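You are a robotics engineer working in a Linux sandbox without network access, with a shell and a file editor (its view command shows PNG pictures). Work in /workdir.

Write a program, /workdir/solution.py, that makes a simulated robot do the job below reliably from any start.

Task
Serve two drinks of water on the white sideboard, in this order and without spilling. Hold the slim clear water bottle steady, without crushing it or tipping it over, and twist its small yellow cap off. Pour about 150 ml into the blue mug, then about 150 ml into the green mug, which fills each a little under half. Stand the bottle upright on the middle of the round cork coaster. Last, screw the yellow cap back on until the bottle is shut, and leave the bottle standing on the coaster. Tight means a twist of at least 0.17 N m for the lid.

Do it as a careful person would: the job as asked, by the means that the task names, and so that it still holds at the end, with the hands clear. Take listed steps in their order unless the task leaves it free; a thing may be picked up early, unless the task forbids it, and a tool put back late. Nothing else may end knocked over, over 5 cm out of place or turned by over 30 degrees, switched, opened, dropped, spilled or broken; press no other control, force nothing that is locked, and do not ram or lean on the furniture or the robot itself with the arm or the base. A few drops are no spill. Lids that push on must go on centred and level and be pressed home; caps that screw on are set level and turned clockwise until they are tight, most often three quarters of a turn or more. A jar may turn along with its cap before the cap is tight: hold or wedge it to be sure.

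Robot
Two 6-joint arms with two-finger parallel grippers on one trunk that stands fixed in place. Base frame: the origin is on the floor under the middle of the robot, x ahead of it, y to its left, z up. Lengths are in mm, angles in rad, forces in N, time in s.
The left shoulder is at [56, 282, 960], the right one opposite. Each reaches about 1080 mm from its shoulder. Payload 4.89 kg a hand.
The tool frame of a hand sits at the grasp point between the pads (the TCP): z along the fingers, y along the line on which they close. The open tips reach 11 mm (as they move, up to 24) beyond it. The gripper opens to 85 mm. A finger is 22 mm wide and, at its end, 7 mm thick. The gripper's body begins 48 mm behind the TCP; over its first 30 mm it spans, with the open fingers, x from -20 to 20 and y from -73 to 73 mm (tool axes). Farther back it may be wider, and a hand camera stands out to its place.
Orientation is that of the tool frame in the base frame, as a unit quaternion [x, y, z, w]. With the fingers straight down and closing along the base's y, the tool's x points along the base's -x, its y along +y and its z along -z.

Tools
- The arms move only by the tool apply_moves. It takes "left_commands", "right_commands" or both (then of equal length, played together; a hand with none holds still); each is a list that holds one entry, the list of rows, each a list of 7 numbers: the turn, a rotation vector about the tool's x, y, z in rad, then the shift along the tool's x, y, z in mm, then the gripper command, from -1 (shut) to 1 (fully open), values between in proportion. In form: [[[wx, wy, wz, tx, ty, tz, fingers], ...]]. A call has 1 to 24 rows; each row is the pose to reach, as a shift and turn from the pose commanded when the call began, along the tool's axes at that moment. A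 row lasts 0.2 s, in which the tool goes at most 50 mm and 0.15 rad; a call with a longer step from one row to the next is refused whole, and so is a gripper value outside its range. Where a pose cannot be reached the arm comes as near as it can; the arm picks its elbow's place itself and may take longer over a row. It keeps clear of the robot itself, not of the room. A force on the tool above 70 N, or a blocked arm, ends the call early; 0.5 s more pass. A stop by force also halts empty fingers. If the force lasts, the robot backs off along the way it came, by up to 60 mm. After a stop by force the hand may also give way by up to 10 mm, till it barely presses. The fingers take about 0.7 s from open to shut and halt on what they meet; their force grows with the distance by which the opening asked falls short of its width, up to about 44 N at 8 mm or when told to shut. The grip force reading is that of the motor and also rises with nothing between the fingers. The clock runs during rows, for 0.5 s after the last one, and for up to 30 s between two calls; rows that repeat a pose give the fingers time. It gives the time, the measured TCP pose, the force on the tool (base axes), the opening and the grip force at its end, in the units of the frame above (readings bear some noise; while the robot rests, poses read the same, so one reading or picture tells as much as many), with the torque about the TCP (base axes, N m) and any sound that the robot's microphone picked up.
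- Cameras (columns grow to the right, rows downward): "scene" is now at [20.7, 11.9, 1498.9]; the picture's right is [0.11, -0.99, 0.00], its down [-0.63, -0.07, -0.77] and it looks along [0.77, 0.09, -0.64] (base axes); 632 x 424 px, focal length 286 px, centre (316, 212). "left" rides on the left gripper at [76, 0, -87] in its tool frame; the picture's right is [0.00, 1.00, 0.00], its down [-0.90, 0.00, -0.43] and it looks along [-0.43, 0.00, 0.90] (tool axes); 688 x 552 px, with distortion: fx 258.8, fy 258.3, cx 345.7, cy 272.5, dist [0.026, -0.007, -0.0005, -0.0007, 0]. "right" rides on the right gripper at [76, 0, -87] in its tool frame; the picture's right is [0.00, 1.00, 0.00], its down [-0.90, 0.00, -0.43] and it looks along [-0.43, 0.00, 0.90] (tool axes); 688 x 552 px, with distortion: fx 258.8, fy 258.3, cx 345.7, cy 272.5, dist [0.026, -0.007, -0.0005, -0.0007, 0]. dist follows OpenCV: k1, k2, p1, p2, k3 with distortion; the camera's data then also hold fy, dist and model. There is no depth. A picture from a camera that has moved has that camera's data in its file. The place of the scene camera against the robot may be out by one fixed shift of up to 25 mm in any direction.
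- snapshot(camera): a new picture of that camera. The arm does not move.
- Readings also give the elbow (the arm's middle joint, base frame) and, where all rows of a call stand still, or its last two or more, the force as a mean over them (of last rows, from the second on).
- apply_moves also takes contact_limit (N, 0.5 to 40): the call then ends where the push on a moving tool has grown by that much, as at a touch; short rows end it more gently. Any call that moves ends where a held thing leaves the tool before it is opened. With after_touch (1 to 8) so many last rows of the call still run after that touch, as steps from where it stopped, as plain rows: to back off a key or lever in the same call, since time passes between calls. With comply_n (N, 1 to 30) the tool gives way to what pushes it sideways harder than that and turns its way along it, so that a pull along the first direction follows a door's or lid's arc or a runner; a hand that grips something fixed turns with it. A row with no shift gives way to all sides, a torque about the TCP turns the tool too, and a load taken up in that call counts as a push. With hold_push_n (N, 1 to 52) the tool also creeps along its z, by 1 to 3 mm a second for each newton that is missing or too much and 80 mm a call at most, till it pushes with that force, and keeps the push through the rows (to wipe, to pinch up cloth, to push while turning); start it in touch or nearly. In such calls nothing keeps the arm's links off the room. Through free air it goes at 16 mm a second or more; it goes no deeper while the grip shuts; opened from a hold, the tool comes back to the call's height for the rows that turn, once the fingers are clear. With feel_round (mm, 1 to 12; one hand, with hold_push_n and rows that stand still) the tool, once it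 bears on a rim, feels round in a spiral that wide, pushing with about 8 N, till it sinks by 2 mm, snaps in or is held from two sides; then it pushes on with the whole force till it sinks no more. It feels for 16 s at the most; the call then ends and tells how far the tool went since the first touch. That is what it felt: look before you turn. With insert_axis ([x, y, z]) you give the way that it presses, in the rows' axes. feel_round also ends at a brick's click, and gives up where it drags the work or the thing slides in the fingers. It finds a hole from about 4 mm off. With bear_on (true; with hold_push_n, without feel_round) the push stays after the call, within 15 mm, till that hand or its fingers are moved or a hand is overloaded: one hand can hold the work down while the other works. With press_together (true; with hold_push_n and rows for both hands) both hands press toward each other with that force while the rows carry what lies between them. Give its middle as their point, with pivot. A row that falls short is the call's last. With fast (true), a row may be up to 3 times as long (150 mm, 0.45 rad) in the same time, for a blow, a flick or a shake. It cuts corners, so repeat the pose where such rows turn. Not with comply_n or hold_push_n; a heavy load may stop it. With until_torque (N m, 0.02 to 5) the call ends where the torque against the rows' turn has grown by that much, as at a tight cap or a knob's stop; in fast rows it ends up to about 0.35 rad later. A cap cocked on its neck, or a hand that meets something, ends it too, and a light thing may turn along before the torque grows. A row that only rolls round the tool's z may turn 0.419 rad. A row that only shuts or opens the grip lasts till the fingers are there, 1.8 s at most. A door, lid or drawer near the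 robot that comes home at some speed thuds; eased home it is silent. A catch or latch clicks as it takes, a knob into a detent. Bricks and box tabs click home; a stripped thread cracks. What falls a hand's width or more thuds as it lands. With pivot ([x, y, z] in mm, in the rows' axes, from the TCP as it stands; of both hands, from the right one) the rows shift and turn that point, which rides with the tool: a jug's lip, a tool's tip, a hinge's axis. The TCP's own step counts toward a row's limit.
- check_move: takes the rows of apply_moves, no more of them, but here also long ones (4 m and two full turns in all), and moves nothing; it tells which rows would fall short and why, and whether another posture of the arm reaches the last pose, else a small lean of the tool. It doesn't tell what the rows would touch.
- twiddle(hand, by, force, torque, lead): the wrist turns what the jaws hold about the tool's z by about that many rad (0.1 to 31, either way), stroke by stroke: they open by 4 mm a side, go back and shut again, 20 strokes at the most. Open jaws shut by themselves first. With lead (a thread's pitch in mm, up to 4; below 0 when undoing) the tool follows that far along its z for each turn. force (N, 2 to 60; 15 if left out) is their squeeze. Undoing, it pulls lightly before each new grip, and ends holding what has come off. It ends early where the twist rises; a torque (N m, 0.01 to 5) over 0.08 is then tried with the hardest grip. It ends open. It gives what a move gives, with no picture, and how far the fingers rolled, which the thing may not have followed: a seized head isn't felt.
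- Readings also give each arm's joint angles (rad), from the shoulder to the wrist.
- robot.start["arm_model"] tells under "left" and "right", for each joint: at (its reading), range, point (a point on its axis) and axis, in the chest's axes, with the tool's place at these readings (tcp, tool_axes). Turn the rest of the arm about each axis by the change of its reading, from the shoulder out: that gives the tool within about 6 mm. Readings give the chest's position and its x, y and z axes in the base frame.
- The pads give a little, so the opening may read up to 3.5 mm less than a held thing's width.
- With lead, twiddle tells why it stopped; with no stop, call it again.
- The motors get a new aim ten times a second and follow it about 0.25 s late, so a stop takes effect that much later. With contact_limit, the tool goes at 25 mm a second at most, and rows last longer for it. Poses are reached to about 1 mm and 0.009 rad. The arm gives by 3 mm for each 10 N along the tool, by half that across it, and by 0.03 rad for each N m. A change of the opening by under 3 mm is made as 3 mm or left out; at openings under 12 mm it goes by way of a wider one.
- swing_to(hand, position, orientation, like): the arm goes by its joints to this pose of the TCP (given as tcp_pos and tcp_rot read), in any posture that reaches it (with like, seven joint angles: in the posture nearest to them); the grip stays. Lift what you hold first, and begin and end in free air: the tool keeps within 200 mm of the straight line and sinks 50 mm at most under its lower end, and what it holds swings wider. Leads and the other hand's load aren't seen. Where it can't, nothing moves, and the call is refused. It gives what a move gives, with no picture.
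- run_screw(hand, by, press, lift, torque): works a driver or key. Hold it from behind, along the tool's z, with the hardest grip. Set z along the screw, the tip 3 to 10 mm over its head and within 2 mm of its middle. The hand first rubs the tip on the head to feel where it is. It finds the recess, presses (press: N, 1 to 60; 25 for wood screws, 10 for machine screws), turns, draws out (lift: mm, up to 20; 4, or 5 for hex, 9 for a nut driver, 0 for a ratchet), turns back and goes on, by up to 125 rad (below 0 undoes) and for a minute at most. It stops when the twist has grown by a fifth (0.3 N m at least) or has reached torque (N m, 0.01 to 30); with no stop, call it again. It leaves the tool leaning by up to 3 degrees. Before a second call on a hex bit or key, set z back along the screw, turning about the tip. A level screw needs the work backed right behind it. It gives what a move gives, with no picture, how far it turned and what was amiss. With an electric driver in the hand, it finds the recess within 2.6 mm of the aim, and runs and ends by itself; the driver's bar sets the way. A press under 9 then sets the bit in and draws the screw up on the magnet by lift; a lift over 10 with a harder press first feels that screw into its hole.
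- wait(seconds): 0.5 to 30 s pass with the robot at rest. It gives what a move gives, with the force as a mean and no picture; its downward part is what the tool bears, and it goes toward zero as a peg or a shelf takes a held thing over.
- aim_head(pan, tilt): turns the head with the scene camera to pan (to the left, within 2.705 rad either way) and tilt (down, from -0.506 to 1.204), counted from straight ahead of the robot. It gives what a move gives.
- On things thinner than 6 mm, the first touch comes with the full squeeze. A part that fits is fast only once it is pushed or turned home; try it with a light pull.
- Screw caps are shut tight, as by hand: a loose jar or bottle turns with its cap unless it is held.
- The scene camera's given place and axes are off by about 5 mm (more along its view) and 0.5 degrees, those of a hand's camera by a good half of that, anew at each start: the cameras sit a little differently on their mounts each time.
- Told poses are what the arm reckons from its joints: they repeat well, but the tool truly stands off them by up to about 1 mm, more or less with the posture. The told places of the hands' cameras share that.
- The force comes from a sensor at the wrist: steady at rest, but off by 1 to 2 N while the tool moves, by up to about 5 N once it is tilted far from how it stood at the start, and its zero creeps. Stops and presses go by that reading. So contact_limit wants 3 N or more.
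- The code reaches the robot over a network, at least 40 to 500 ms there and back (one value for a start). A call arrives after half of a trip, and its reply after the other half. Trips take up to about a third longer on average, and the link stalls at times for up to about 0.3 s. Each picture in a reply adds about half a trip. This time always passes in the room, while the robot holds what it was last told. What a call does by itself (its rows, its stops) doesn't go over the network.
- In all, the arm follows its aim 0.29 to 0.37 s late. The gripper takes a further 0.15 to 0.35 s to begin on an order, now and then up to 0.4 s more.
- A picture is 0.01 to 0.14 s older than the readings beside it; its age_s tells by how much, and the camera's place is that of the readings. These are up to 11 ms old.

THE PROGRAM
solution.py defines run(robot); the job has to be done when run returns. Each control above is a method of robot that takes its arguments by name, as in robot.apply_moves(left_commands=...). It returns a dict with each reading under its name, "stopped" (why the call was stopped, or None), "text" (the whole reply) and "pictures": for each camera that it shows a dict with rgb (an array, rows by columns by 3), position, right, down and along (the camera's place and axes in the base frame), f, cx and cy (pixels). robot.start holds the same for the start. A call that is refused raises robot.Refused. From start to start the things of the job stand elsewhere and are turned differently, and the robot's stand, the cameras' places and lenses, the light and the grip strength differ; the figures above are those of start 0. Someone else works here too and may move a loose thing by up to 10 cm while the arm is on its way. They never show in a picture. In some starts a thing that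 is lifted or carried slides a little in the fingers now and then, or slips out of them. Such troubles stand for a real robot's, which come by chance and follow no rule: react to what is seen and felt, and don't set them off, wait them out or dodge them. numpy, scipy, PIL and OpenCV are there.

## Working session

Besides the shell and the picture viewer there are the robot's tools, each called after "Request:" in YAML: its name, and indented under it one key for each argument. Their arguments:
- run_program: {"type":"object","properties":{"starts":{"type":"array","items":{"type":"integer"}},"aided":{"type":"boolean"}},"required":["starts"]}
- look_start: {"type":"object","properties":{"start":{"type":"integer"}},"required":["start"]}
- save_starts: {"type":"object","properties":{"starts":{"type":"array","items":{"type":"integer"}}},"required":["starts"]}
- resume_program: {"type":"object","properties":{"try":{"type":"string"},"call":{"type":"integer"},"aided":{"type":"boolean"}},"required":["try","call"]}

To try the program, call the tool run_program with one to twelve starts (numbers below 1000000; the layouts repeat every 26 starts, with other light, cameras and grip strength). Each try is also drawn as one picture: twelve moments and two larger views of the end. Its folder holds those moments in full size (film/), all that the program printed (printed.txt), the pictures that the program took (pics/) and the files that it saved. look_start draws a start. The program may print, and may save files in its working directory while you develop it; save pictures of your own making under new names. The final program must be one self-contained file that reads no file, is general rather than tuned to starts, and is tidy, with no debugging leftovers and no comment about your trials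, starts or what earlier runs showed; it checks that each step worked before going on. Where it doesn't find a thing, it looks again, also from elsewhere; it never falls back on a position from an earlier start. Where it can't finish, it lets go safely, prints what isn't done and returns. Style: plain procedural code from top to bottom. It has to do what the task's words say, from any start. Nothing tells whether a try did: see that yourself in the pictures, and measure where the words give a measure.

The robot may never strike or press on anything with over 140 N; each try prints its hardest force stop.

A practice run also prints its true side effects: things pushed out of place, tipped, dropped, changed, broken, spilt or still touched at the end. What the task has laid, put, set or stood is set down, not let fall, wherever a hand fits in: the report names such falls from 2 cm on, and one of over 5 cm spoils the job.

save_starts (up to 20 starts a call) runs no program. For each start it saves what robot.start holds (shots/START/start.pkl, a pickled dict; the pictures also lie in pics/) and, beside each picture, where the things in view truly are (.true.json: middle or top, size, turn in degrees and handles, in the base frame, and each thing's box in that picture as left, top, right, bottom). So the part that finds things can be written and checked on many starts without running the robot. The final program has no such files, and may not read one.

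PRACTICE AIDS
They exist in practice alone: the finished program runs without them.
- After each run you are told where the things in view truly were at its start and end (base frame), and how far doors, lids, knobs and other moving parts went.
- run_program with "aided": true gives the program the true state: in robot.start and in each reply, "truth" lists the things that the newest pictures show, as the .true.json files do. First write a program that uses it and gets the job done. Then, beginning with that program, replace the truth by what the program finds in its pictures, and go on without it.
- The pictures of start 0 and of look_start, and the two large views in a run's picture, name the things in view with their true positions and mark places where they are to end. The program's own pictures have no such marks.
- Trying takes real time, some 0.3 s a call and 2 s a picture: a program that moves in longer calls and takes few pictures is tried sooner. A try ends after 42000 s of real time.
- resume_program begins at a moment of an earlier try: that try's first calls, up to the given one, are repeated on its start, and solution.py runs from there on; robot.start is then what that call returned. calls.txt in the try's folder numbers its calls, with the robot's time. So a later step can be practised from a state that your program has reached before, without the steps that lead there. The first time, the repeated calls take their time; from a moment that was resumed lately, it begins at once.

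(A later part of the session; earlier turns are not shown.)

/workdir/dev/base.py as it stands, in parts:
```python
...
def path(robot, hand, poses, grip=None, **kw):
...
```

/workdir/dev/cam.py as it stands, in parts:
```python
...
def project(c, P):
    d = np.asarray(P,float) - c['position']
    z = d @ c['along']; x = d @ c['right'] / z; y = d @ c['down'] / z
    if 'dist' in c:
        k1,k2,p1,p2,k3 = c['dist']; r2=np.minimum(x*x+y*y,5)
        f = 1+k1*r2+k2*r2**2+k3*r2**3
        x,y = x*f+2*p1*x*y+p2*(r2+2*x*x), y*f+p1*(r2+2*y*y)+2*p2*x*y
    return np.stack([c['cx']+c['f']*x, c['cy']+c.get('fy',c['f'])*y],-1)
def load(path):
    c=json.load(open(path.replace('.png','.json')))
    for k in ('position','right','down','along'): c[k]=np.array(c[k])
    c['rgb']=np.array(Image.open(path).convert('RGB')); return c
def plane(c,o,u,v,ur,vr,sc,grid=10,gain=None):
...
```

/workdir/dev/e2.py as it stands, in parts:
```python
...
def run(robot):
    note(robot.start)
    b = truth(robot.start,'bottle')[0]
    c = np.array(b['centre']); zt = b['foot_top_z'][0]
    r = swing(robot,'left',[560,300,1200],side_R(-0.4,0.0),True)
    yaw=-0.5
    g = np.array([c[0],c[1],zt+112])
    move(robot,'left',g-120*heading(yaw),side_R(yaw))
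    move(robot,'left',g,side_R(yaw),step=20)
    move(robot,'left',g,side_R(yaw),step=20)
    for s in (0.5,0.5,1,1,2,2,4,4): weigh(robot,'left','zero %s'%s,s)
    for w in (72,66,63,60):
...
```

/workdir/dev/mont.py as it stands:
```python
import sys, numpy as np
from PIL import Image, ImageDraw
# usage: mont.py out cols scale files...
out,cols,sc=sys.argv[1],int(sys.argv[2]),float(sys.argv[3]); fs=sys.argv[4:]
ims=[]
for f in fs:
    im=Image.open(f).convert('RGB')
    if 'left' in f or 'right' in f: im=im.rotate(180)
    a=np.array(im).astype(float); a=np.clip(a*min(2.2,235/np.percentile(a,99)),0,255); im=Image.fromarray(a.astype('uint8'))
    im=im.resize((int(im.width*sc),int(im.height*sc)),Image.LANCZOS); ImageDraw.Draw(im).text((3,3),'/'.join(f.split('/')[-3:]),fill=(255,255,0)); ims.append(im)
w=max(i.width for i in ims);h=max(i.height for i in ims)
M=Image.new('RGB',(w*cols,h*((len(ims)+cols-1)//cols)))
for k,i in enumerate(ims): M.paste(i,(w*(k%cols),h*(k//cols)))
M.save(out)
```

Request:
run_program:
  starts: [12,13,14,15,16,17,18,19,20,21,22,23]
  aided: true

```text
start 12: the program ran to its end; ended at 7 s after 6 calls; force stops 0; side effects: none; picture: runs/009_start12/film.png
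truly, at the start (base frame, mm): still water bottle middle [930.0, 0.0, 932.0], turned 83.0 degrees; mug middle [798.0, -79.0, 873.0], turned 177.0 degrees; mug middle [766.0, -243.0, 873.0], turned 33.0 degrees; coaster middle [643.0, -565.0, 829.0], turned 141.0 degrees
truly, at the end (base frame, mm): still water bottle middle [930.0, 0.0, 932.0], turned 83.0 degrees; mug middle [798.0, -79.0, 873.0], turned 177.0 degrees; mug middle [766.0, -243.0, 873.0], turned 33.0 degrees; coaster middle [643.0, -565.0, 829.0], turned 141.0 degrees; spray bottle trigger middle [917.0, -149.0, 1051.0], turned to -0.0 degrees (shut 0.0, open 20.0); lid middle [930.0, 0.0, 1036.0], turned 83.0 degrees; lid middle [898.0, -415.0, 933.0], turned -91.0 degrees; spray bottle middle [913.0, -186.0, 961.0], turned -96.0 degrees; tea tin middle [898.0, -415.0, 882.0], turned -91.0 degrees
truly, parts that move: spray bottle trigger turns from 0 (shut) to 20 (open) degrees: -0 at the start, -0 to -0 on the way, -0 at the end

start 13: the program ran to its end; ended at 5 s after 6 calls; force stops 0; side effects: none; picture: runs/009_start13/film.png
truly, at the start (base frame, mm): still water bottle middle [876.0, 370.0, 924.0], turned 105.0 degrees; mug middle [711.0, 351.0, 865.0], turned -12.0 degrees; mug middle [828.0, 28.0, 865.0], turned -157.0 degrees; coaster middle [772.0, -280.0, 820.0], turned 157.0 degrees; lid middle [876.0, 370.0, 1027.0], turned 105.0 degrees
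truly, at the end (base frame, mm): still water bottle middle [876.0, 370.0, 924.0], turned 105.0 degrees; mug middle [711.0, 351.0, 865.0], turned -12.0 degrees; mug middle [828.0, 28.0, 865.0], turned -157.0 degrees; coaster middle [772.0, -280.0, 820.0], turned 157.0 degrees; spray bottle trigger middle [1005.0, 166.0, 1042.0], turned to -0.0 degrees (shut 0.0, open 20.0); lid middle [876.0, 370.0, 1027.0], turned 105.0 degrees; spray bottle middle [1010.0, 129.0, 952.0], turned -83.0 degrees; teapot lid middle [1032.0, -315.0, 946.0], turned -83.0 degrees; sugar bowl lid middle [897.0, -418.0, 854.0], turned 7.0 degrees; sugar bowl middle [897.0, -418.0, 850.0], turned 7.0 degrees
truly, parts that move: spray bottle trigger turns from 0 (shut) to 20 (open) degrees: -0 at the start, -0 to -0 on the way, -0 at the end

start 14: the program ran to its end; ended at 5 s after 6 calls; force stops 0; side effects: none; picture: runs/009_start14/film.png
truly, at the start (base frame, mm): still water bottle middle [914.0, 91.0, 934.0], turned 64.0 degrees; mug middle [736.0, 115.0, 875.0], turned -168.0 degrees; mug middle [820.0, -108.0, 875.0], turned 0.0 degrees; coaster middle [789.0, -217.0, 831.0], turned -177.0 degrees
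truly, at the end (base frame, mm): still water bottle middle [914.0, 91.0, 934.0], turned 64.0 degrees; mug middle [736.0, 115.0, 875.0], turned -168.0 degrees; mug middle [820.0, -108.0, 875.0], turned 0.0 degrees; coaster middle [789.0, -217.0, 831.0], turned -177.0 degrees; lid middle [914.0, 91.0, 1038.0], turned 64.0 degrees; teapot lid middle [934.0, -460.0, 957.0], turned -94.0 degrees; lid middle [991.0, -240.0, 935.0], turned -89.0 degrees; teapot middle [934.0, -456.0, 887.0], turned -94.0 degrees; sugar bowl lid middle [782.0, -535.0, 864.0], turned -4.0 degrees; sugar bowl middle [782.0, -535.0, 860.0], turned -4.0 degrees
truly, parts that move: spray bottle trigger turns from 0 (shut) to 20 (open) degrees: -0 at the start, -0 to -0 on the way, -0 at the end

start 15: the program ran to its end; ended at 6 s after 6 calls; force stops 0; side effects: none; picture: runs/009_start15/film.png
truly, at the start (base frame, mm): still water bottle middle [893.0, 354.0, 932.0], turned -5.0 degrees; mug middle [744.0, 26.0, 873.0], turned 5.0 degrees; mug middle [872.0, -118.0, 873.0], turned 2.0 degrees; coaster middle [798.0, -251.0, 828.0], turned 115.0 degrees
truly, at the end (base frame, mm): still water bottle middle [893.0, 354.0, 932.0], turned -5.0 degrees; mug middle [744.0, 26.0, 873.0], turned 5.0 degrees; mug middle [872.0, -118.0, 873.0], turned 2.0 degrees; coaster middle [798.0, -251.0, 828.0], turned 115.0 degrees; spray bottle trigger middle [986.0, 55.0, 1050.0], turned to -0.0 degrees (shut 0.0, open 20.0); lid middle [893.0, 354.0, 1035.0], turned -5.0 degrees; teapot lid middle [989.0, -323.0, 954.0], turned -85.0 degrees; sugar bowl lid middle [851.0, -422.0, 862.0], turned 5.0 degrees; sugar bowl middle [851.0, -422.0, 858.0], turned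 5.0 degrees; spray bottle middle [989.0, 18.0, 960.0], turned -85.0 degrees; water jug middle [851.0, -582.0, 930.0], turned -85.0 degrees; teapot middle [989.0, -320.0, 884.0], turned -85.0 degrees
truly, parts that move: spray bottle trigger turns from 0 (shut) to 20 (open) degrees: -0 at the start, -0 to -0 on the way, -0 at the end

start 16: the program ran to its end; ended at 6 s after 6 calls; force stops 0; side effects: none; picture: runs/009_start16/film.png
truly, at the start (base frame, mm): still water bottle middle [747.0, 296.0, 921.0], turned 118.0 degrees; mug middle [865.0, 138.0, 862.0], turned 144.0 degrees; mug middle [731.0, 15.0, 862.0], turned 100.0 degrees; coaster middle [744.0, -178.0, 817.0], turned 132.0 degrees; lid middle [747.0, 296.0, 1024.0], turned 118.0 degrees
truly, at the end (base frame, mm): still water bottle middle [747.0, 296.0, 921.0], turned 118.0 degrees; mug middle [865.0, 138.0, 862.0], turned 144.0 degrees; mug middle [731.0, 15.0, 862.0], turned 100.0 degrees; coaster middle [744.0, -178.0, 817.0], turned 132.0 degrees; lid middle [747.0, 296.0, 1024.0], turned 118.0 degrees; spray bottle trigger middle [1008.0, 4.0, 1039.0], turned to -0.0 degrees (shut 0.0, open 20.0); teapot lid middle [985.0, -383.0, 943.0], turned -89.0 degrees; sugar bowl lid middle [841.0, -471.0, 851.0], turned 1.0 degrees; sugar bowl middle [841.0, -471.0, 847.0], turned 1.0 degrees
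truly, parts that move: spray bottle trigger turns from 0 (shut) to 20 (open) degrees: -0 at the start, -0 to -0 on the way, -0 at the end

start 17: the program ran to its end; ended at 5 s after 6 calls; force stops 0; side effects: none; picture: runs/009_start17/film.png
truly, at the start (base frame, mm): still water bottle middle [685.0, 441.0, 935.0], turned -127.0 degrees; mug middle [803.0, 301.0, 876.0], turned -168.0 degrees; mug middle [790.0, 140.0, 876.0], turned -131.0 degrees; coaster middle [868.0, -11.0, 831.0], turned 13.0 degrees; lid middle [685.0, 441.0, 1038.0], turned -127.0 degrees
truly, at the end (base frame, mm): still water bottle middle [685.0, 441.0, 935.0], turned -127.0 degrees; mug middle [803.0, 301.0, 876.0], turned -168.0 degrees; mug middle [790.0, 140.0, 876.0], turned -131.0 degrees; coaster middle [868.0, -11.0, 831.0], turned 13.0 degrees; spray bottle trigger middle [962.0, 173.0, 1053.0], turned to -0.0 degrees (shut 0.0, open 20.0); lid middle [685.0, 441.0, 1038.0], turned -127.0 degrees; water jug middle [844.0, -476.0, 933.0], turned -84.0 degrees; spray bottle middle [966.0, 137.0, 963.0], turned -84.0 degrees; teapot lid middle [975.0, -213.0, 957.0], turned -84.0 degrees; sugar bowl lid middle [840.0, -315.0, 865.0], turned 6.0 degrees; sugar bowl middle [840.0, -315.0, 861.0], turned 6.0 degrees; lid middle [990.0, 14.0, 935.0], turned -79.0 degrees; flask cup middle [1049.0, -508.0, 1060.0], turned -84.0 degrees; teapot middle [975.0, -210.0, 888.0], turned -84.0 degrees
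truly, parts that move: spray bottle trigger turns from 0 (shut) to 20 (open) degrees: -0 at the start, -0 to -0 on the way, -0 at the end

start 18: the program ran to its end; ended at 6 s after 6 calls; force stops 0; side effects: none; picture: runs/009_start18/film.png
truly, at the start (base frame, mm): still water bottle middle [634.0, 148.0, 917.0], turned -43.0 degrees; mug middle [675.0, -48.0, 858.0], turned -32.0 degrees; mug middle [848.0, 34.0, 858.0], turned 66.0 degrees; coaster middle [760.0, -198.0, 814.0], turned 166.0 degrees; lid middle [634.0, 149.0, 1021.0], turned -43.0 degrees
truly, at the end (base frame, mm): still water bottle middle [634.0, 148.0, 917.0], turned -43.0 degrees; mug middle [675.0, -48.0, 858.0], turned -32.0 degrees; mug middle [848.0, 34.0, 858.0], turned 66.0 degrees; coaster middle [760.0, -198.0, 814.0], turned 166.0 degrees; lid middle [634.0, 149.0, 1021.0], turned -43.0 degrees; spray bottle trigger middle [928.0, -82.0, 1036.0], turned to -0.0 degrees (shut 0.0, open 20.0); lid middle [928.0, -247.0, 918.0], turned -88.0 degrees; teapot lid middle [875.0, -467.0, 940.0], turned -93.0 degrees; spray bottle middle [926.0, -118.0, 946.0], turned -93.0 degrees; teapot middle [876.0, -463.0, 870.0], turned -93.0 degrees; tea tin middle [928.0, -247.0, 867.0], turned -88.0 degrees
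truly, parts that move: spray bottle trigger turns from 0 (shut) to 20 (open) degrees: -0 at the start, -0 to -0 on the way, -0 at the end

start 19: the program ran to its end; ended at 6 s after 6 calls; force stops 0; side effects: none; picture: runs/009_start19/film.png
truly, at the start (base frame, mm): still water bottle middle [720.0, 110.0, 918.0], turned 64.0 degrees; mug middle [874.0, 57.0, 859.0], turned -123.0 degrees; mug middle [856.0, -193.0, 859.0], turned 88.0 degrees; coaster middle [721.0, -91.0, 815.0], turned 102.0 degrees; lid middle [720.0, 110.0, 1022.0], turned 64.0 degrees
truly, at the end (base frame, mm): still water bottle middle [720.0, 110.0, 918.0], turned 64.0 degrees; mug middle [874.0, 57.0, 859.0], turned -123.0 degrees; mug middle [856.0, -193.0, 859.0], turned 88.0 degrees; coaster middle [721.0, -91.0, 815.0], turned 102.0 degrees; lid middle [720.0, 110.0, 1022.0], turned 64.0 degrees; lid middle [963.0, -270.0, 919.0], turned -92.0 degrees; teapot lid middle [896.0, -487.0, 941.0], turned -97.0 degrees; spray bottle middle [969.0, -137.0, 947.0], turned -97.0 degrees; teapot middle [897.0, -483.0, 871.0], turned -97.0 degrees; tea tin middle [963.0, -270.0, 868.0], turned -92.0 degrees
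truly, parts that move: spray bottle trigger turns from 0 (shut) to 20 (open) degrees: -0 at the start, -0 to -0 on the way, -0 at the end

start 20: the program ran to its end; ended at 5 s after 6 calls; force stops 0; side effects: none; picture: runs/009_start20/film.png
truly, at the start (base frame, mm): still water bottle middle [838.0, 118.0, 934.0], turned -57.0 degrees; mug middle [1028.0, 167.0, 875.0], turned -28.0 degrees; mug middle [757.0, -208.0, 875.0], turned 59.0 degrees; coaster middle [730.0, -19.0, 830.0], turned -177.0 degrees; lid middle [838.0, 118.0, 1037.0], turned -57.0 degrees
truly, at the end (base frame, mm): still water bottle middle [838.0, 118.0, 934.0], turned -57.0 degrees; mug middle [1028.0, 167.0, 875.0], turned -28.0 degrees; mug middle [757.0, -208.0, 875.0], turned 59.0 degrees; coaster middle [730.0, -19.0, 830.0], turned -177.0 degrees; lid middle [838.0, 118.0, 1037.0], turned -57.0 degrees; spray bottle trigger middle [1026.0, 35.0, 1052.0], turned to -0.0 degrees (shut 0.0, open 20.0); teapot lid middle [1014.0, -405.0, 956.0], turned -91.0 degrees; sugar bowl lid middle [866.0, -489.0, 864.0], turned -1.0 degrees; sugar bowl middle [866.0, -489.0, 860.0], turned -1.0 degrees; spray bottle middle [1026.0, -1.0, 962.0], turned -91.0 degrees
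truly, parts that move: spray bottle trigger turns from 0 (shut) to 20 (open) degrees: -0 at the start, -0 to -0 on the way, -0 at the end

start 21: the program ran to its end; ended at 6 s after 6 calls; force stops 0; side effects: none; picture: runs/009_start21/film.png
truly, at the start (base frame, mm): still water bottle middle [1013.0, 306.0, 934.0], turned 10.0 degrees; mug middle [877.0, 117.0, 875.0], turned 110.0 degrees; mug middle [873.0, -98.0, 875.0], turned 68.0 degrees; coaster middle [718.0, 12.0, 831.0], turned 92.0 degrees
truly, at the end (base frame, mm): still water bottle middle [1013.0, 306.0, 934.0], turned 10.0 degrees; mug middle [877.0, 117.0, 875.0], turned 110.0 degrees; mug middle [873.0, -98.0, 875.0], turned 68.0 degrees; coaster middle [718.0, 12.0, 831.0], turned 92.0 degrees; spray bottle trigger middle [977.0, 44.0, 1053.0], turned to -0.0 degrees (shut 0.0, open 20.0); teapot lid middle [940.0, -359.0, 957.0], turned -91.0 degrees; lid middle [1013.0, 306.0, 1038.0], turned 10.0 degrees; sugar bowl lid middle [793.0, -444.0, 864.0], turned -1.0 degrees; sugar bowl middle [793.0, -444.0, 860.0], turned -1.0 degrees; spray bottle middle [977.0, 7.0, 963.0], turned -91.0 degrees; teapot middle [940.0, -356.0, 887.0], turned -91.0 degrees; lid middle [984.0, -137.0, 935.0], turned -86.0 degrees; water jug middle [776.0, -603.0, 933.0], turned -91.0 degrees
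truly, parts that move: spray bottle trigger turns from 0 (shut) to 20 (open) degrees: -0 at the start, -0 to -0 on the way, -0 at the end

start 22: the program ran to its end; ended at 7 s after 6 calls; force stops 0; side effects: none; picture: runs/009_start22/film.png
truly, at the start (base frame, mm): still water bottle middle [923.0, 257.0, 921.0], turned -134.0 degrees; mug middle [784.0, 135.0, 862.0], turned -27.0 degrees; mug middle [776.0, -34.0, 862.0], turned -135.0 degrees; coaster middle [822.0, -215.0, 817.0], turned -77.0 degrees; lid middle [923.0, 257.0, 1024.0], turned -134.0 degrees
truly, at the end (base frame, mm): still water bottle middle [923.0, 257.0, 921.0], turned -134.0 degrees; mug middle [784.0, 135.0, 862.0], turned -27.0 degrees; mug middle [776.0, -34.0, 862.0], turned -135.0 degrees; coaster middle [822.0, -215.0, 817.0], turned -77.0 degrees; lid middle [923.0, 257.0, 1024.0], turned -134.0 degrees; spray bottle trigger middle [1019.0, 26.0, 1039.0], turned to -0.0 degrees (shut 0.0, open 20.0); teapot lid middle [1011.0, -372.0, 943.0], turned -87.0 degrees
truly, parts that move: spray bottle trigger turns from 0 (shut) to 20 (open) degrees: -0 at the start, -0 to -0 on the way, -0 at the end

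start 23: the program ran to its end; ended at 5 s after 6 calls; force stops 0; side effects: none; picture: runs/009_start23/film.png
truly, at the start (base frame, mm): still water bottle middle [733.0, 276.0, 925.0], turned 165.0 degrees; mug middle [809.0, 70.0, 866.0], turned 34.0 degrees; mug middle [808.0, -81.0, 866.0], turned 80.0 degrees; coaster middle [837.0, -390.0, 821.0], turned -143.0 degrees; lid middle [733.0, 276.0, 1028.0], turned 165.0 degrees
truly, at the end (base frame, mm): still water bottle middle [733.0, 276.0, 925.0], turned 165.0 degrees; mug middle [809.0, 70.0, 866.0], turned 34.0 degrees; mug middle [808.0, -81.0, 866.0], turned 80.0 degrees; coaster middle [837.0, -390.0, 821.0], turned -143.0 degrees; lid middle [733.0, 276.0, 1028.0], turned 165.0 degrees; spray bottle trigger middle [971.0, -15.0, 1043.0], turned to -0.0 degrees (shut 0.0, open 20.0); teapot lid middle [1001.0, -456.0, 947.0], turned -90.0 degrees; spray bottle middle [971.0, -52.0, 953.0], turned -90.0 degrees; lid middle [1043.0, -232.0, 925.0], turned -85.0 degrees
truly, parts that move: spray bottle trigger turns from 0 (shut) to 20 (open) degrees: -0 at the start, -0 to -0 on the way, -0 at the end
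```

Request:
run_program:
  starts: [24,25]
  aided: true

```text
start 24: the program ran to its end; ended at 6 s after 6 calls; force stops 0; side effects: none; picture: runs/010_start24/film.png
truly, at the start (base frame, mm): still water bottle middle [672.0, 195.0, 927.0], turned 62.0 degrees; mug middle [807.0, -45.0, 868.0], turned -81.0 degrees; mug middle [697.0, 38.0, 868.0], turned 99.0 degrees; coaster middle [710.0, -270.0, 824.0], turned -91.0 degrees; lid middle [672.0, 195.0, 1031.0], turned 62.0 degrees
truly, at the end (base frame, mm): still water bottle middle [672.0, 195.0, 927.0], turned 62.0 degrees; mug middle [807.0, -45.0, 868.0], turned -81.0 degrees; mug middle [697.0, 38.0, 868.0], turned 99.0 degrees; coaster middle [710.0, -270.0, 824.0], turned -91.0 degrees; lid middle [672.0, 195.0, 1031.0], turned 62.0 degrees; spray bottle trigger middle [952.0, 100.0, 1046.0], turned to -0.0 degrees (shut 0.0, open 20.0); spray bottle middle [956.0, 63.0, 956.0], turned -85.0 degrees; teapot lid middle [1019.0, -337.0, 950.0], turned -85.0 degrees; sugar bowl lid middle [881.0, -436.0, 858.0], turned 5.0 degrees; sugar bowl middle [881.0, -436.0, 853.0], turned 5.0 degrees
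truly, parts that move: spray bottle trigger turns from 0 (shut) to 20 (open) degrees: -0 at the start, -0 to -0 on the way, -0 at the end

start 25: the program ran to its end; ended at 7 s after 6 calls; force stops 0; side effects: none; picture: runs/010_start25/film.png
truly, at the start (base frame, mm): still water bottle middle [967.0, 196.0, 935.0], turned -160.0 degrees; mug middle [698.0, -29.0, 876.0], turned 8.0 degrees; mug middle [843.0, -323.0, 876.0], turned 72.0 degrees; coaster middle [689.0, -356.0, 832.0], turned 140.0 degrees
truly, at the end (base frame, mm): still water bottle middle [967.0, 196.0, 935.0], turned -160.0 degrees; mug middle [698.0, -29.0, 876.0], turned 8.0 degrees; mug middle [843.0, -323.0, 876.0], turned 72.0 degrees; coaster middle [689.0, -356.0, 832.0], turned 140.0 degrees; lid middle [967.0, 196.0, 1039.0], turned -160.0 degrees; spray bottle trigger middle [972.0, -45.0, 1054.0], turned to -0.0 degrees (shut 0.0, open 20.0); lid middle [955.0, -333.0, 936.0], turned -90.0 degrees; teapot lid middle [894.0, -552.0, 958.0], turned -95.0 degrees; tea tin middle [955.0, -333.0, 885.0], turned -90.0 degrees; spray bottle middle [969.0, -82.0, 964.0], turned -95.0 degrees
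truly, parts that move: spray bottle trigger turns from 0 (shut) to 20 (open) degrees: -0 at the start, -0 to -0 on the way, -0 at the end
```

```bash
cd /workdir; cat > dev/top.py <<'E'
import sys,glob; sys.path.insert(0,'dev')
from cam import *
M=np.zeros((7*290,4*520,3),'uint8')
for s in range(26):
    d=[g for g in glob.glob(f'runs/0*_start{s}') if g[5:8] in('008','009','010')][0]
    c,r,t=pickle.load(open(d+'/s2l.pkl','rb')); c2,_,t2=pickle.load(open(d+'/s2r.pkl','rb'))
    zt=t[0]['foot_top_z'][0]
    a=plane(c,[0,0,zt],np.array([0,-1,0.]),np.array([1.,0,0]),(-560,100),(500,1200),.4,0)
    b=plane(c2,[0,0,zt],np.array([0,-1,0.]),np.array([1.,0,0]),(100,720),(500,1200),.4,0)
    im=np.hstack([a,b]).copy()
    for x in t2:
        if 'size' in x and x['foot_top_z'][0]<zt+5:
            cv2.circle(im,(int((560-x['centre'][1])*.4),int((1200-x['centre'][0])*.4)),int(x['size'][1]*.2),(255,0,0),1)
            if s==1: print(x)
    cv2.putText(im,str(s),(5,25),0,.8,(255,255,0),2)
    M[290*(s//4):290*(s//4)+im.shape[0],520*(s%4):520*(s%4)+im.shape[1]]=im
Image.fromarray(M).save('/tmp/m.png')
E
python3 dev/top.py
```

```text
{'name': 'still water bottle', 'centre': [603.0, 347.0, 931.0], 'size': [64.0, 64.0, 213.0], 'yaw': 160.0, 'tilt': 0, 'foot_top_z': [824.0, 1037.0]}
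{'name': 'mug', 'centre': [639.0, 191.0, 872.0], 'size': [116.0, 78.0, 95.0], 'yaw': 35.0, 'tilt': 0, 'foot_top_z': [824.0, 919.0], 'handles': [[683.0, 222.0, 880.0]]}
{'name': 'mug', 'centre': [818.0, 80.0, 872.0], 'size': [116.0, 78.0, 95.0], 'yaw': -125.0, 'tilt': 0, 'foot_top_z': [824.0, 919.0], 'handles': [[788.0, 36.0, 880.0]]}
{'name': 'coaster', 'centre': [685.0, -148.0, 827.0], 'size': [100.0, 100.0, 6.0], 'yaw': -13.0, 'tilt': 0, 'foot_top_z': [824.0, 830.0]}
{'name': 'spray bottle', 'centre': [935.0, 57.0, 959.0], 'size': [111.0, 58.0, 270.0], 'yaw': -83.0, 'tilt': 0, 'foot_top_z': [824.0, 1094.0]}
{'name': 'sugar bowl', 'centre': [812.0, -421.0, 857.0], 'size': [89.0, 89.0, 65.0], 'yaw': 7.0, 'tilt': 0, 'foot_top_z': [824.0, 889.0]}
{'name': 'teapot', 'centre': [947.0, -314.0, 883.0], 'size': [253.0, 140.0, 119.0], 'yaw': -83.0, 'tilt': 0, 'foot_top_z': [824.0, 943.0], 'handles': [[961.0, -434.0, 892.0]]}
{'name': 'water jug', 'centre': [817.0, -581.0, 929.0], 'size': [175.0, 119.0, 210.0], 'yaw': -83.0, 'tilt': 0, 'foot_top_z': [824.0, 1034.0], 'handles': [[826.0, -661.0, 958.0]]}
```

View /tmp/m.png

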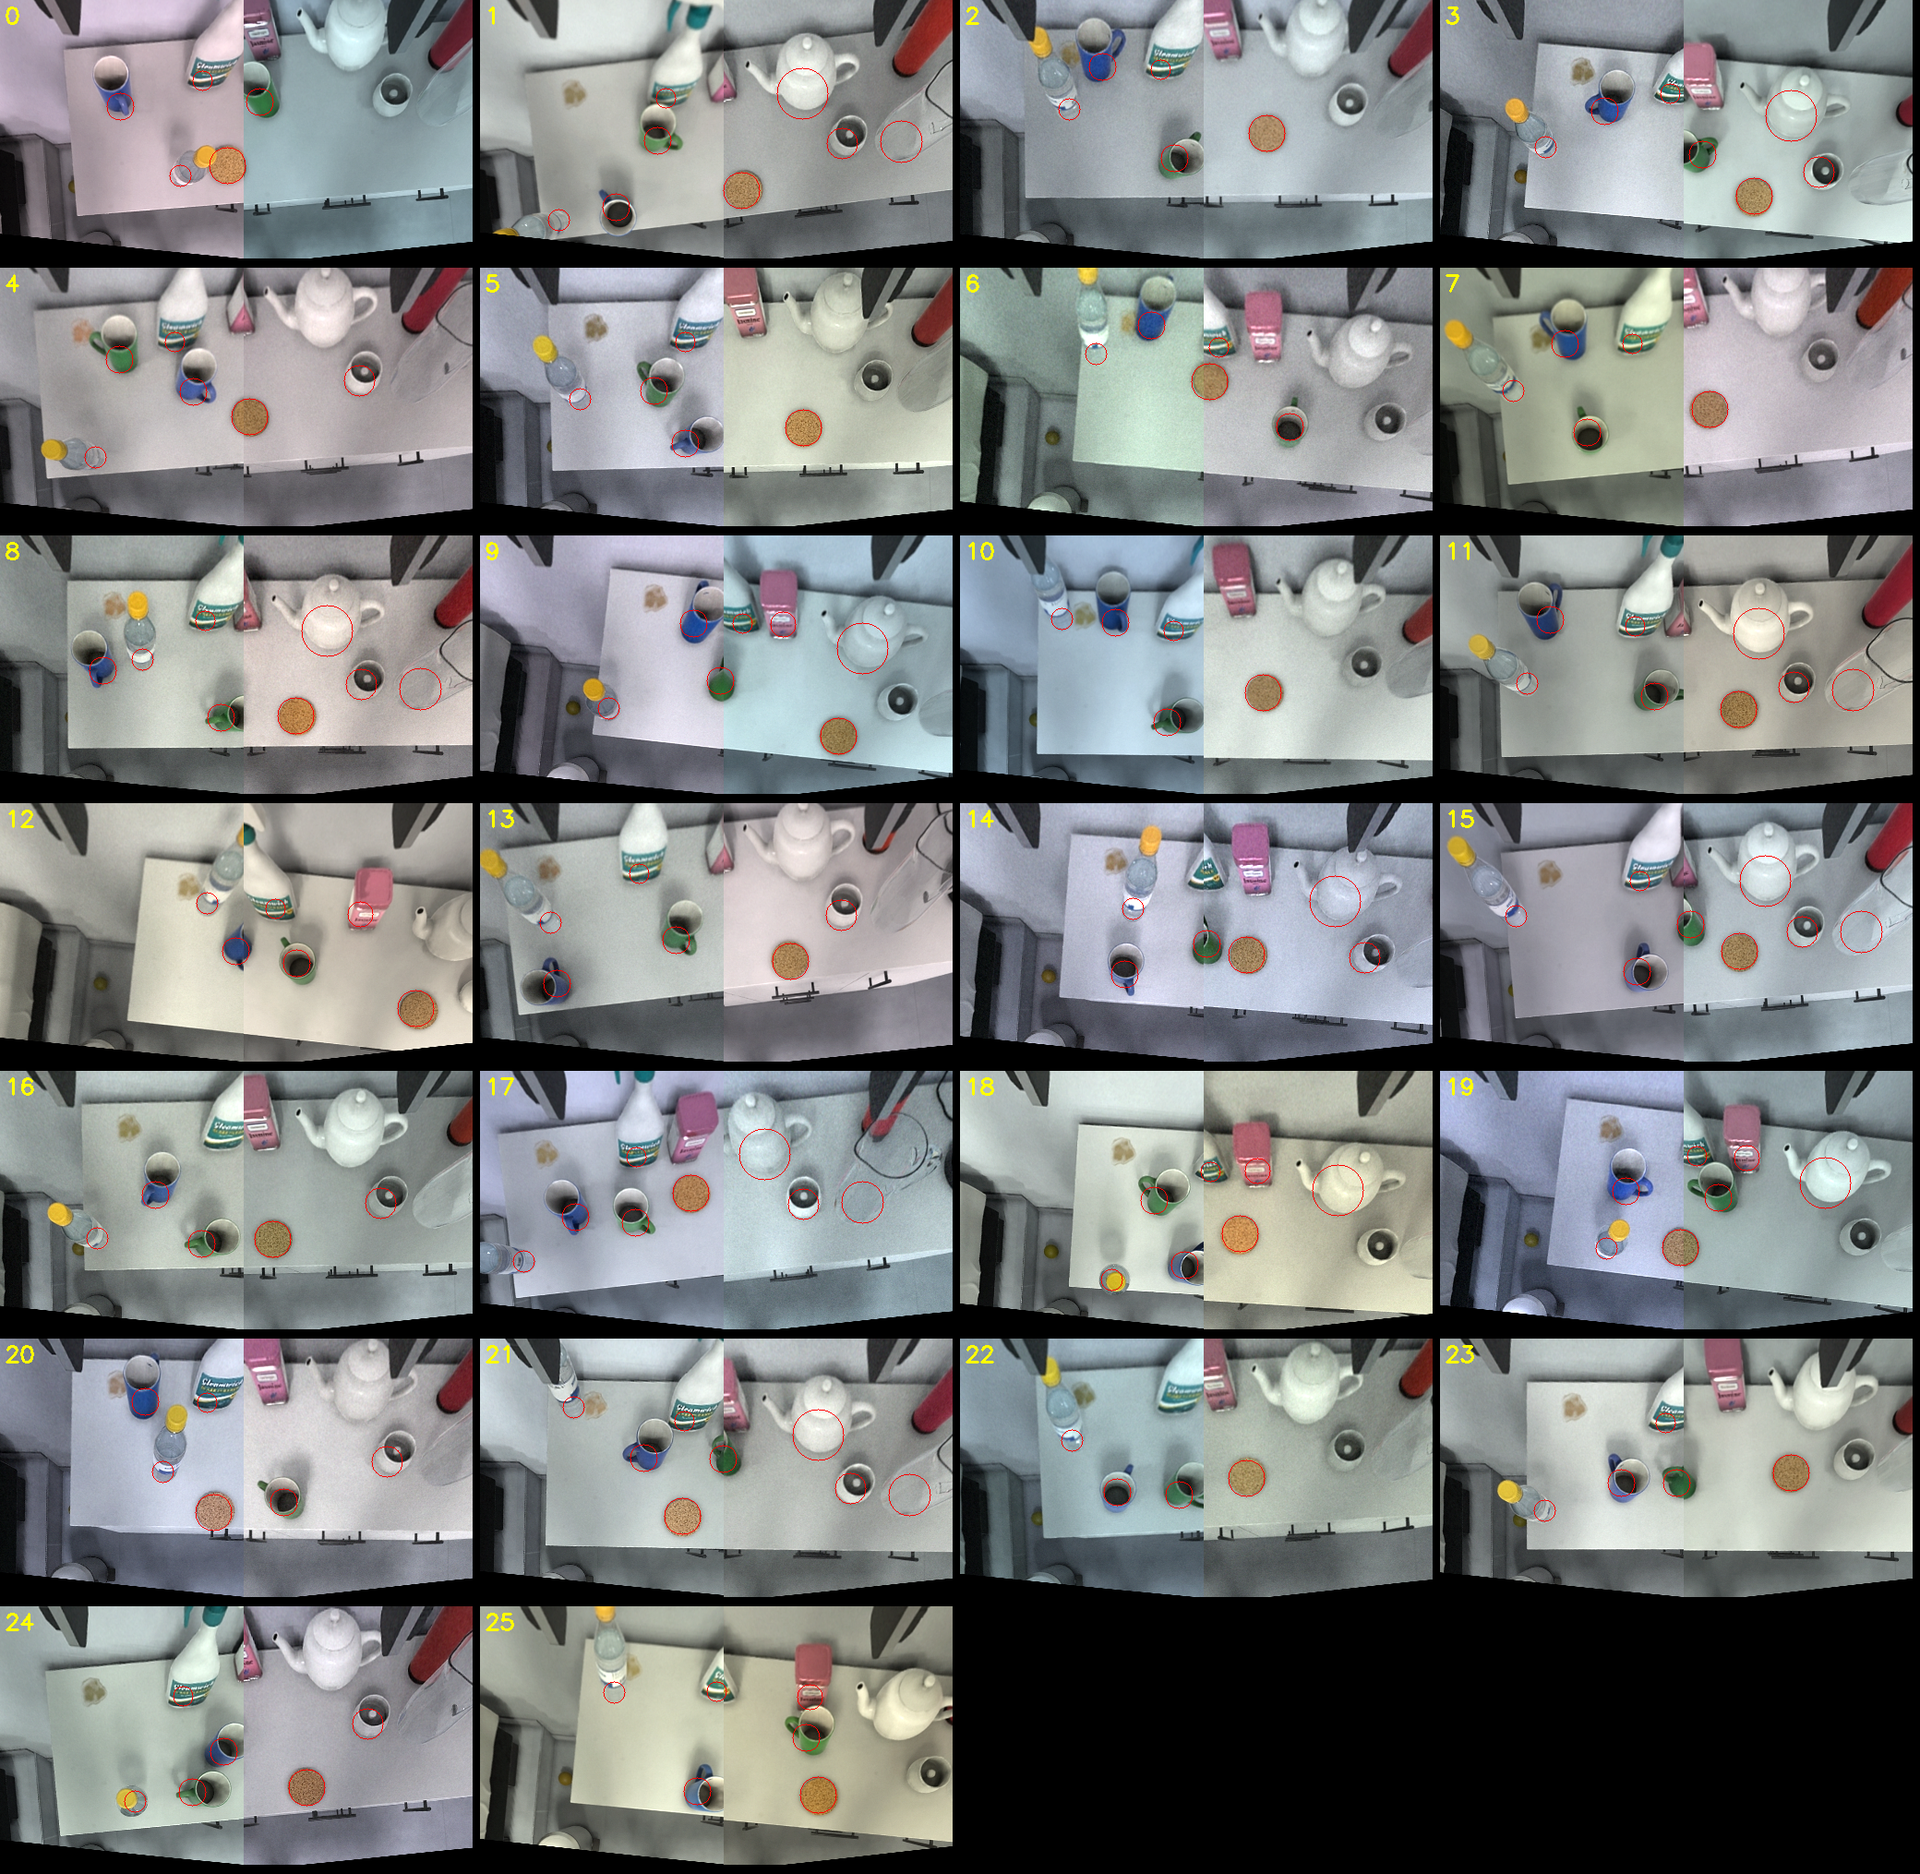

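```bash
cd /workdir
cat > dev/data.py <<'E'
import glob,pickle,numpy as np
def survey(s):
    d=[g for g in glob.glob(f'/workdir/runs/0*_start{s}') if g.split('/')[-1][:3] in('008','009','010')][0]
    return {k:pickle.load(open(f'{d}/{k}.pkl','rb')) for k in ('s1l','s1r','s2l','s2r')}
E
python3 - <<'E'
import sys; sys.path.insert(0,'dev')
from cam import *; from data import *
from scipy.spatial.transform import Rotation as Rot
np.set_printoptions(precision=2,suppress=True,linewidth=150)
acc=np.zeros((552,688,3),'uint8')
for s in range(26):
    D=survey(s)
    for k,h in (('s1l','left'),('s1r','right')):
        c,r,t=D[k]; R=Rot.from_quat(r[h+'_tcp_rot']).as_matrix()
        p=R.T@(c['position']-r[h+'_tcp_pos']); A=R.T@np.c_[c['right'],c['down'],c['along']]
        N=np.array([[0,1,0],[-.9026,0,-.4305],[-.4305,0,.9026]]).T
        if s<5: print(s,h,p,np.degrees(Rot.from_matrix(N.T@A).as_rotvec()),c['f'],c['fy'],c['cx'],c['cy'],c['dist'],r[h+'_finger_gap'])
        g=cv2.GaussianBlur(c['rgb'].mean(2),(0,0),1); m=(g<0.5*np.median(g[200:400])).astype('uint8')
        e=(m-cv2.erode(m,None))>0; e[:290]=0
        if s<10: acc[e]=(255,80,80) if h=='left' else (80,255,80)
im=np.clip(survey(1)['s1l'][0]['rgb']*2.,0,255).astype('uint8')
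Image.fromarray(np.vstack([acc[290:],im[290:]])).resize((1376,1048)).save('/tmp/m.png')
E
```

```text
0 left [ 76.53   0.58 -87.51] [-0.02 -0.02  0.03] 258.8 258.3 345.7 272.5 [ 0.03 -0.01 -0.   -0.    0.  ] 85.1
0 right [ 77.47   0.17 -85.93] [0.07 0.03 0.22] 258.8 258.3 345.7 272.5 [ 0.03 -0.01 -0.   -0.    0.  ] 85.1
1 left [ 76.8    0.75 -87.18] [-0.14 -0.02 -0.12] 258.8 258.3 345.7 272.5 [ 0.03 -0.01 -0.   -0.    0.  ] 85.3
1 right [ 77.69  -0.44 -85.62] [-0.15 -0.03 -0.09] 258.8 258.3 345.7 272.5 [ 0.03 -0.01 -0.   -0.    0.  ] 85.3
2 left [ 76.71   0.57 -87.44] [0.06 0.12 0.02] 258.8 258.3 345.7 272.5 [ 0.03 -0.01 -0.   -0.    0.  ] 85.3
2 right [ 77.76  -0.26 -86.17] [ 0.02 -0.    0.01] 258.8 258.3 345.7 272.5 [ 0.03 -0.01 -0.   -0.    0.  ] 85.3
3 left [ 76.68   0.57 -87.32] [ 0.02 -0.16 -0.12] 258.8 258.3 345.7 272.5 [ 0.03 -0.01 -0.   -0.    0.  ] 85.2
3 right [ 77.88   0.03 -85.49] [-0.01 -0.19 -0.11] 258.8 258.3 345.7 272.5 [ 0.03 -0.01 -0.   -0.    0.  ] 85.2
4 left [ 76.14   0.09 -87.26] [0.2  0.15 0.01] 258.8 258.3 345.7 272.5 [ 0.03 -0.01 -0.   -0.    0.  ] 85.3
4 right [ 77.96  -0.36 -85.62] [-0.01 -0.    0.08] 258.8 258.3 345.7 272.5 [ 0.03 -0.01 -0.   -0.    0.  ] 85.3
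```

View /tmp/m.png

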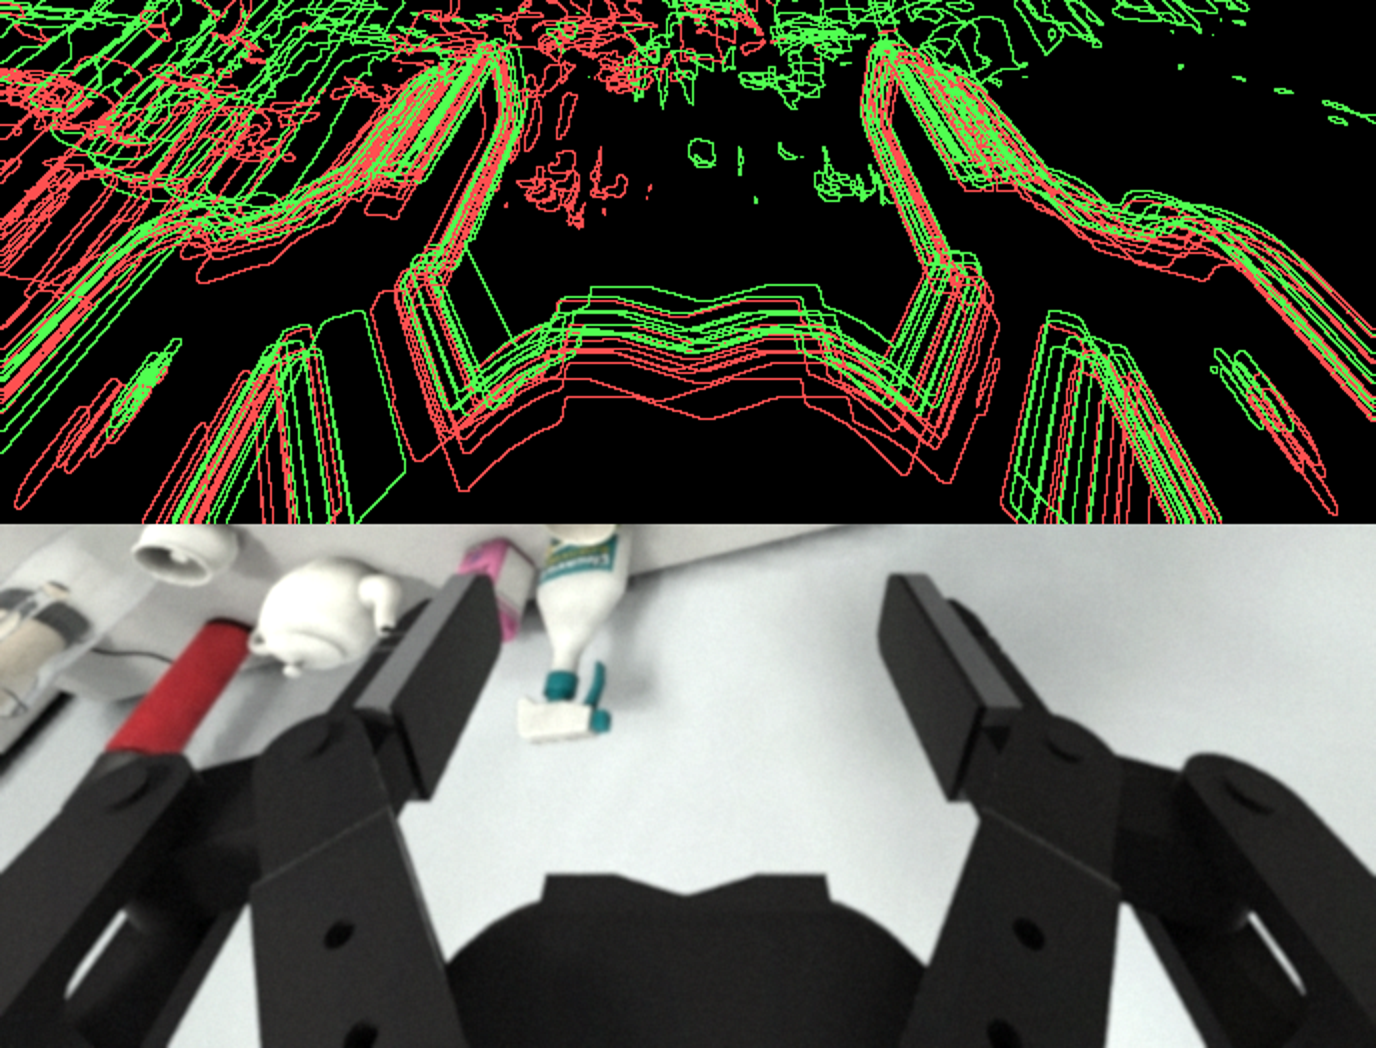

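```bash
cd /workdir; cat > dev/fingers.py <<'E'
import sys; sys.path.insert(0,'dev')
from cam import *; from data import *
from scipy.spatial.transform import Rotation as Rot
from scipy.optimize import least_squares
from scipy.ndimage import map_coordinates
np.set_printoptions(precision=2,suppress=True,linewidth=150)
for f,h in [('004_start0/b5','right'),('004_start0/b7','right'),('004_start0/b1','left'),('007_start0/p0','right'),('007_start0/q80','left')]:
    c,r,t=pickle.load(open(f'runs/{f}.pkl','rb')); R=Rot.from_quat(r[h+'_tcp_rot']).as_matrix(); print(f,R.T@(c['position']-r[h+'_tcp_pos']))
N=np.array([[0,1,0],[-.9026,0,-.4305],[-.4305,0,.9026]]).T; C0=np.array([76.3,0,-87.])
c0=survey(1)['s1l'][0]
def cam(x):
    A=N@Rot.from_rotvec(x[3:]/100).as_matrix()
    return dict(c0,position=C0+x[:3],right=A[:,0],down=A[:,1],along=A[:,2])
def ray(u,v):
    K=np.array([[c0['f'],0,c0['cx']],[0,c0['fy'],c0['cy']],[0,0,1]])
    n=cv2.undistortPoints(np.array([[[u,v]]],float),K,c0['dist'])[0,0]; return N@np.r_[n,1]
# endpoints in the 2x crop, x plane guess ; bright side is to the left of a->b in image coords (normal = (dy,-dx))
segs=[((940,782),(885,660),-11),((760,874),(820,874),15),((692,893),(748,876),15),((932,955),(975,828),-5),((1125,915),(1117,1030),17),((1195,1030),(1132,912),-5),((1275,800),(1365,890),13),((896,574),(920,574),7),((840,906),(880,926),25),((890,934),(920,958),22)]
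def pt(q,x):
    d=ray(q[0]/2,(q[1]-524)/2+290); return C0+d*(x-C0[0])/d[0]
E=np.array([[pt(a,x),pt(b,x)] for a,b,x in segs])
T=np.linspace(0,1,7)[None,:,None]
def pts(E):
    F=np.concatenate([E,E[:,::-1]*[1,-1,1]]); P=F[:,:1]*(1-T)+F[:,1:]*T
    D=np.broadcast_to(F[:,1:]-F[:,:1],P.shape); return P.reshape(-1,3),D.reshape(-1,3)
def geom(x,E):
    P,D=pts(E); c=cam(x); q=project(c,P); t=project(c,P+D*.01)-q; t/=np.linalg.norm(t,axis=1)[:,None]
    return q,np.c_[t[:,1],-t[:,0]]
def samp(g,q): return map_coordinates(g,[q[...,1]-.5,q[...,0]-.5],order=1,mode='nearest')
def meas(g,q,n,w):
    s=np.arange(-w,w+.01,.25); pr=samp(g,q[:,None]+s[:,None]*n[:,None]); d=pr[:,8:]-pr[:,:-8]; k=d.argmax(1)
    W=np.clip(d-.6*d.max(1)[:,None],0,None)*(abs(np.arange(d.shape[1])-k[:,None])<10)+1e-9
    return q+n*((W*s[4:-4]).sum(1)/W.sum(1))[:,None], d.max(1)>.15
G=[]
for s in range(26):
    D=survey(s)
    for k in ('s1l','s1r','s2l','s2r'):
        g=cv2.GaussianBlur(D[k][0]['rgb'].mean(2),(0,0),.8); G.append(g/np.percentile(g[300:],80))
grid=np.array(np.meshgrid(*[np.arange(-6,6.1,1.)]*3)).reshape(3,-1).T
def coarse(g,E):
    P,_=pts(E); _,n=geom(np.zeros(6),E); q=project(cam(np.zeros(6)),P[None]-grid[:,None])
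    return np.r_[grid[(samp(g,q+4*n)-samp(g,q-4*n)).sum(1).argmax()],0,0,0]
X=np.array([coarse(g,E) for g in G]); E0=E.copy()
sig=np.array([1.7]*3+[.3]*3)
for it in range(7):
    M=[]
    for g,x in zip(G,X):
        q,n=geom(x,E); m,ok=meas(g,q,n,9 if it<2 else 4); M.append((m,n,ok))
    # Gauss-Newton with Schur-free dense solve
    nE=E.size; H=np.zeros((nE+X.size,)*2); b=np.zeros(len(H)); rs=[]
    for i,(m,n,ok) in enumerate(M):
        f=lambda x,E:((project(cam(x),pts(E)[0])-m)*n).sum(1)
        r=f(X[i],E); w=ok/(1+(r/(2 if it<2 else .4))**2)/.5**2; rs.append(np.where(ok,r,np.nan))
        J=np.array([(f(X[i],E+.01*d.reshape(E.shape))-r)/.01 for d in np.eye(nE)]+[(f(X[i]+.01*d,E)-r)/.01 for d in np.eye(6)]).T
        ix=np.r_[np.arange(nE),nE+6*i+np.arange(6)]
        H[np.ix_(ix,ix)]+=J.T@(J*w[:,None]); b[ix]-=J.T@(w*r)
        H[ix[nE:],ix[nE:]]+=1/sig**2; b[ix[nE:]]-=X[i]/sig**2
    W=np.full(E.shape,1/8.**2); Tg=E0.copy(); W[0,:,1]=1e3; Tg[0,:,1]=42.6
    H[np.arange(nE),np.arange(nE)]+=W.ravel(); b[:nE]-=(W*(E-Tg)).ravel()
    d=np.linalg.solve(H,b); E=E+d[:nE].reshape(E.shape); X=X+d[nE:].reshape(X.shape)
    # keep the end points on their first rays
    for j in range(len(E)):
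        a,u=E[j,0].copy(),E[j,1]-E[j,0]
        for e in range(2):
            t=np.linalg.lstsq(np.c_[u,-(pt(segs[j][e],0)-C0)],C0-a,rcond=None)[0]; E[j,e]=a+u*t[0]
    E0=E.copy()
    print(it,np.nanmedian(np.abs(rs)))
print(E.reshape(-1,6)); print(np.nanmedian(np.abs(rs).reshape(len(G),2,len(E),7),axis=(0,1,3)))
print('mean',X.mean(0),'sd',X.std(0)); Y=X.reshape(26,2,2,6); print('repeat',(Y[:,0]-Y[:,1]).std((0,1))/1.41)
pickle.dump((E,X),open('dev/fingers.pkl','wb'))
E
time python3 dev/fingers.py
```

```text
004_start0/b5 [ 77.53  -0.53 -86.3 ]
004_start0/b7 [ 77.85  -0.18 -85.97]
004_start0/b1 [ 76.3    0.75 -87.69]
007_start0/p0 [ 77.97  -0.75 -85.87]
007_start0/q80 [ 76.75   0.73 -87.38]
0 1.6006557671399024
1 0.3241489726249135
2 0.1967934609074702
3 0.1313315560814312
4 0.11734394967446794
5 0.10705831448382921
6 0.09817638306706111
[[-10.71  42.59 -26.08 -10.75  42.59   3.16]
 [ 10.83   7.99 -49.31  10.8   14.95 -49.3 ]
 [ 11.04  -0.42 -51.6   10.76   6.06 -49.76]
 [ 17.33  20.12 -60.53  17.38  29.7  -49.35]
 [ 17.7   38.46 -57.24  17.94  31.61 -65.23]
 [-11.01  59.41 -57.46 -10.69  60.77 -45.35]
 [ 12.64  73.01 -44.14  12.69  71.65 -54.48]
 [  9.7   45.34   8.76  10.52  50.1    7.88]
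 [  8.45  18.43 -51.43   9.26  21.68 -54.31]
 [  8.67  22.97 -55.37   9.13  24.54 -58.14]]
[0.09 0.06 0.09 0.12 0.09 0.1  0.05 0.25 0.28 0.15]
mean [-0.    0.2   0.   -0.   -0.05  0.08] sd [2.15 1.61 3.21 0.21 0.28 0.26]
repeat [0.02 0.01 0.04 0.06 0.02 0.01]
real	0m9.508s
user	0m11.800s
sys	0m0.951s
```

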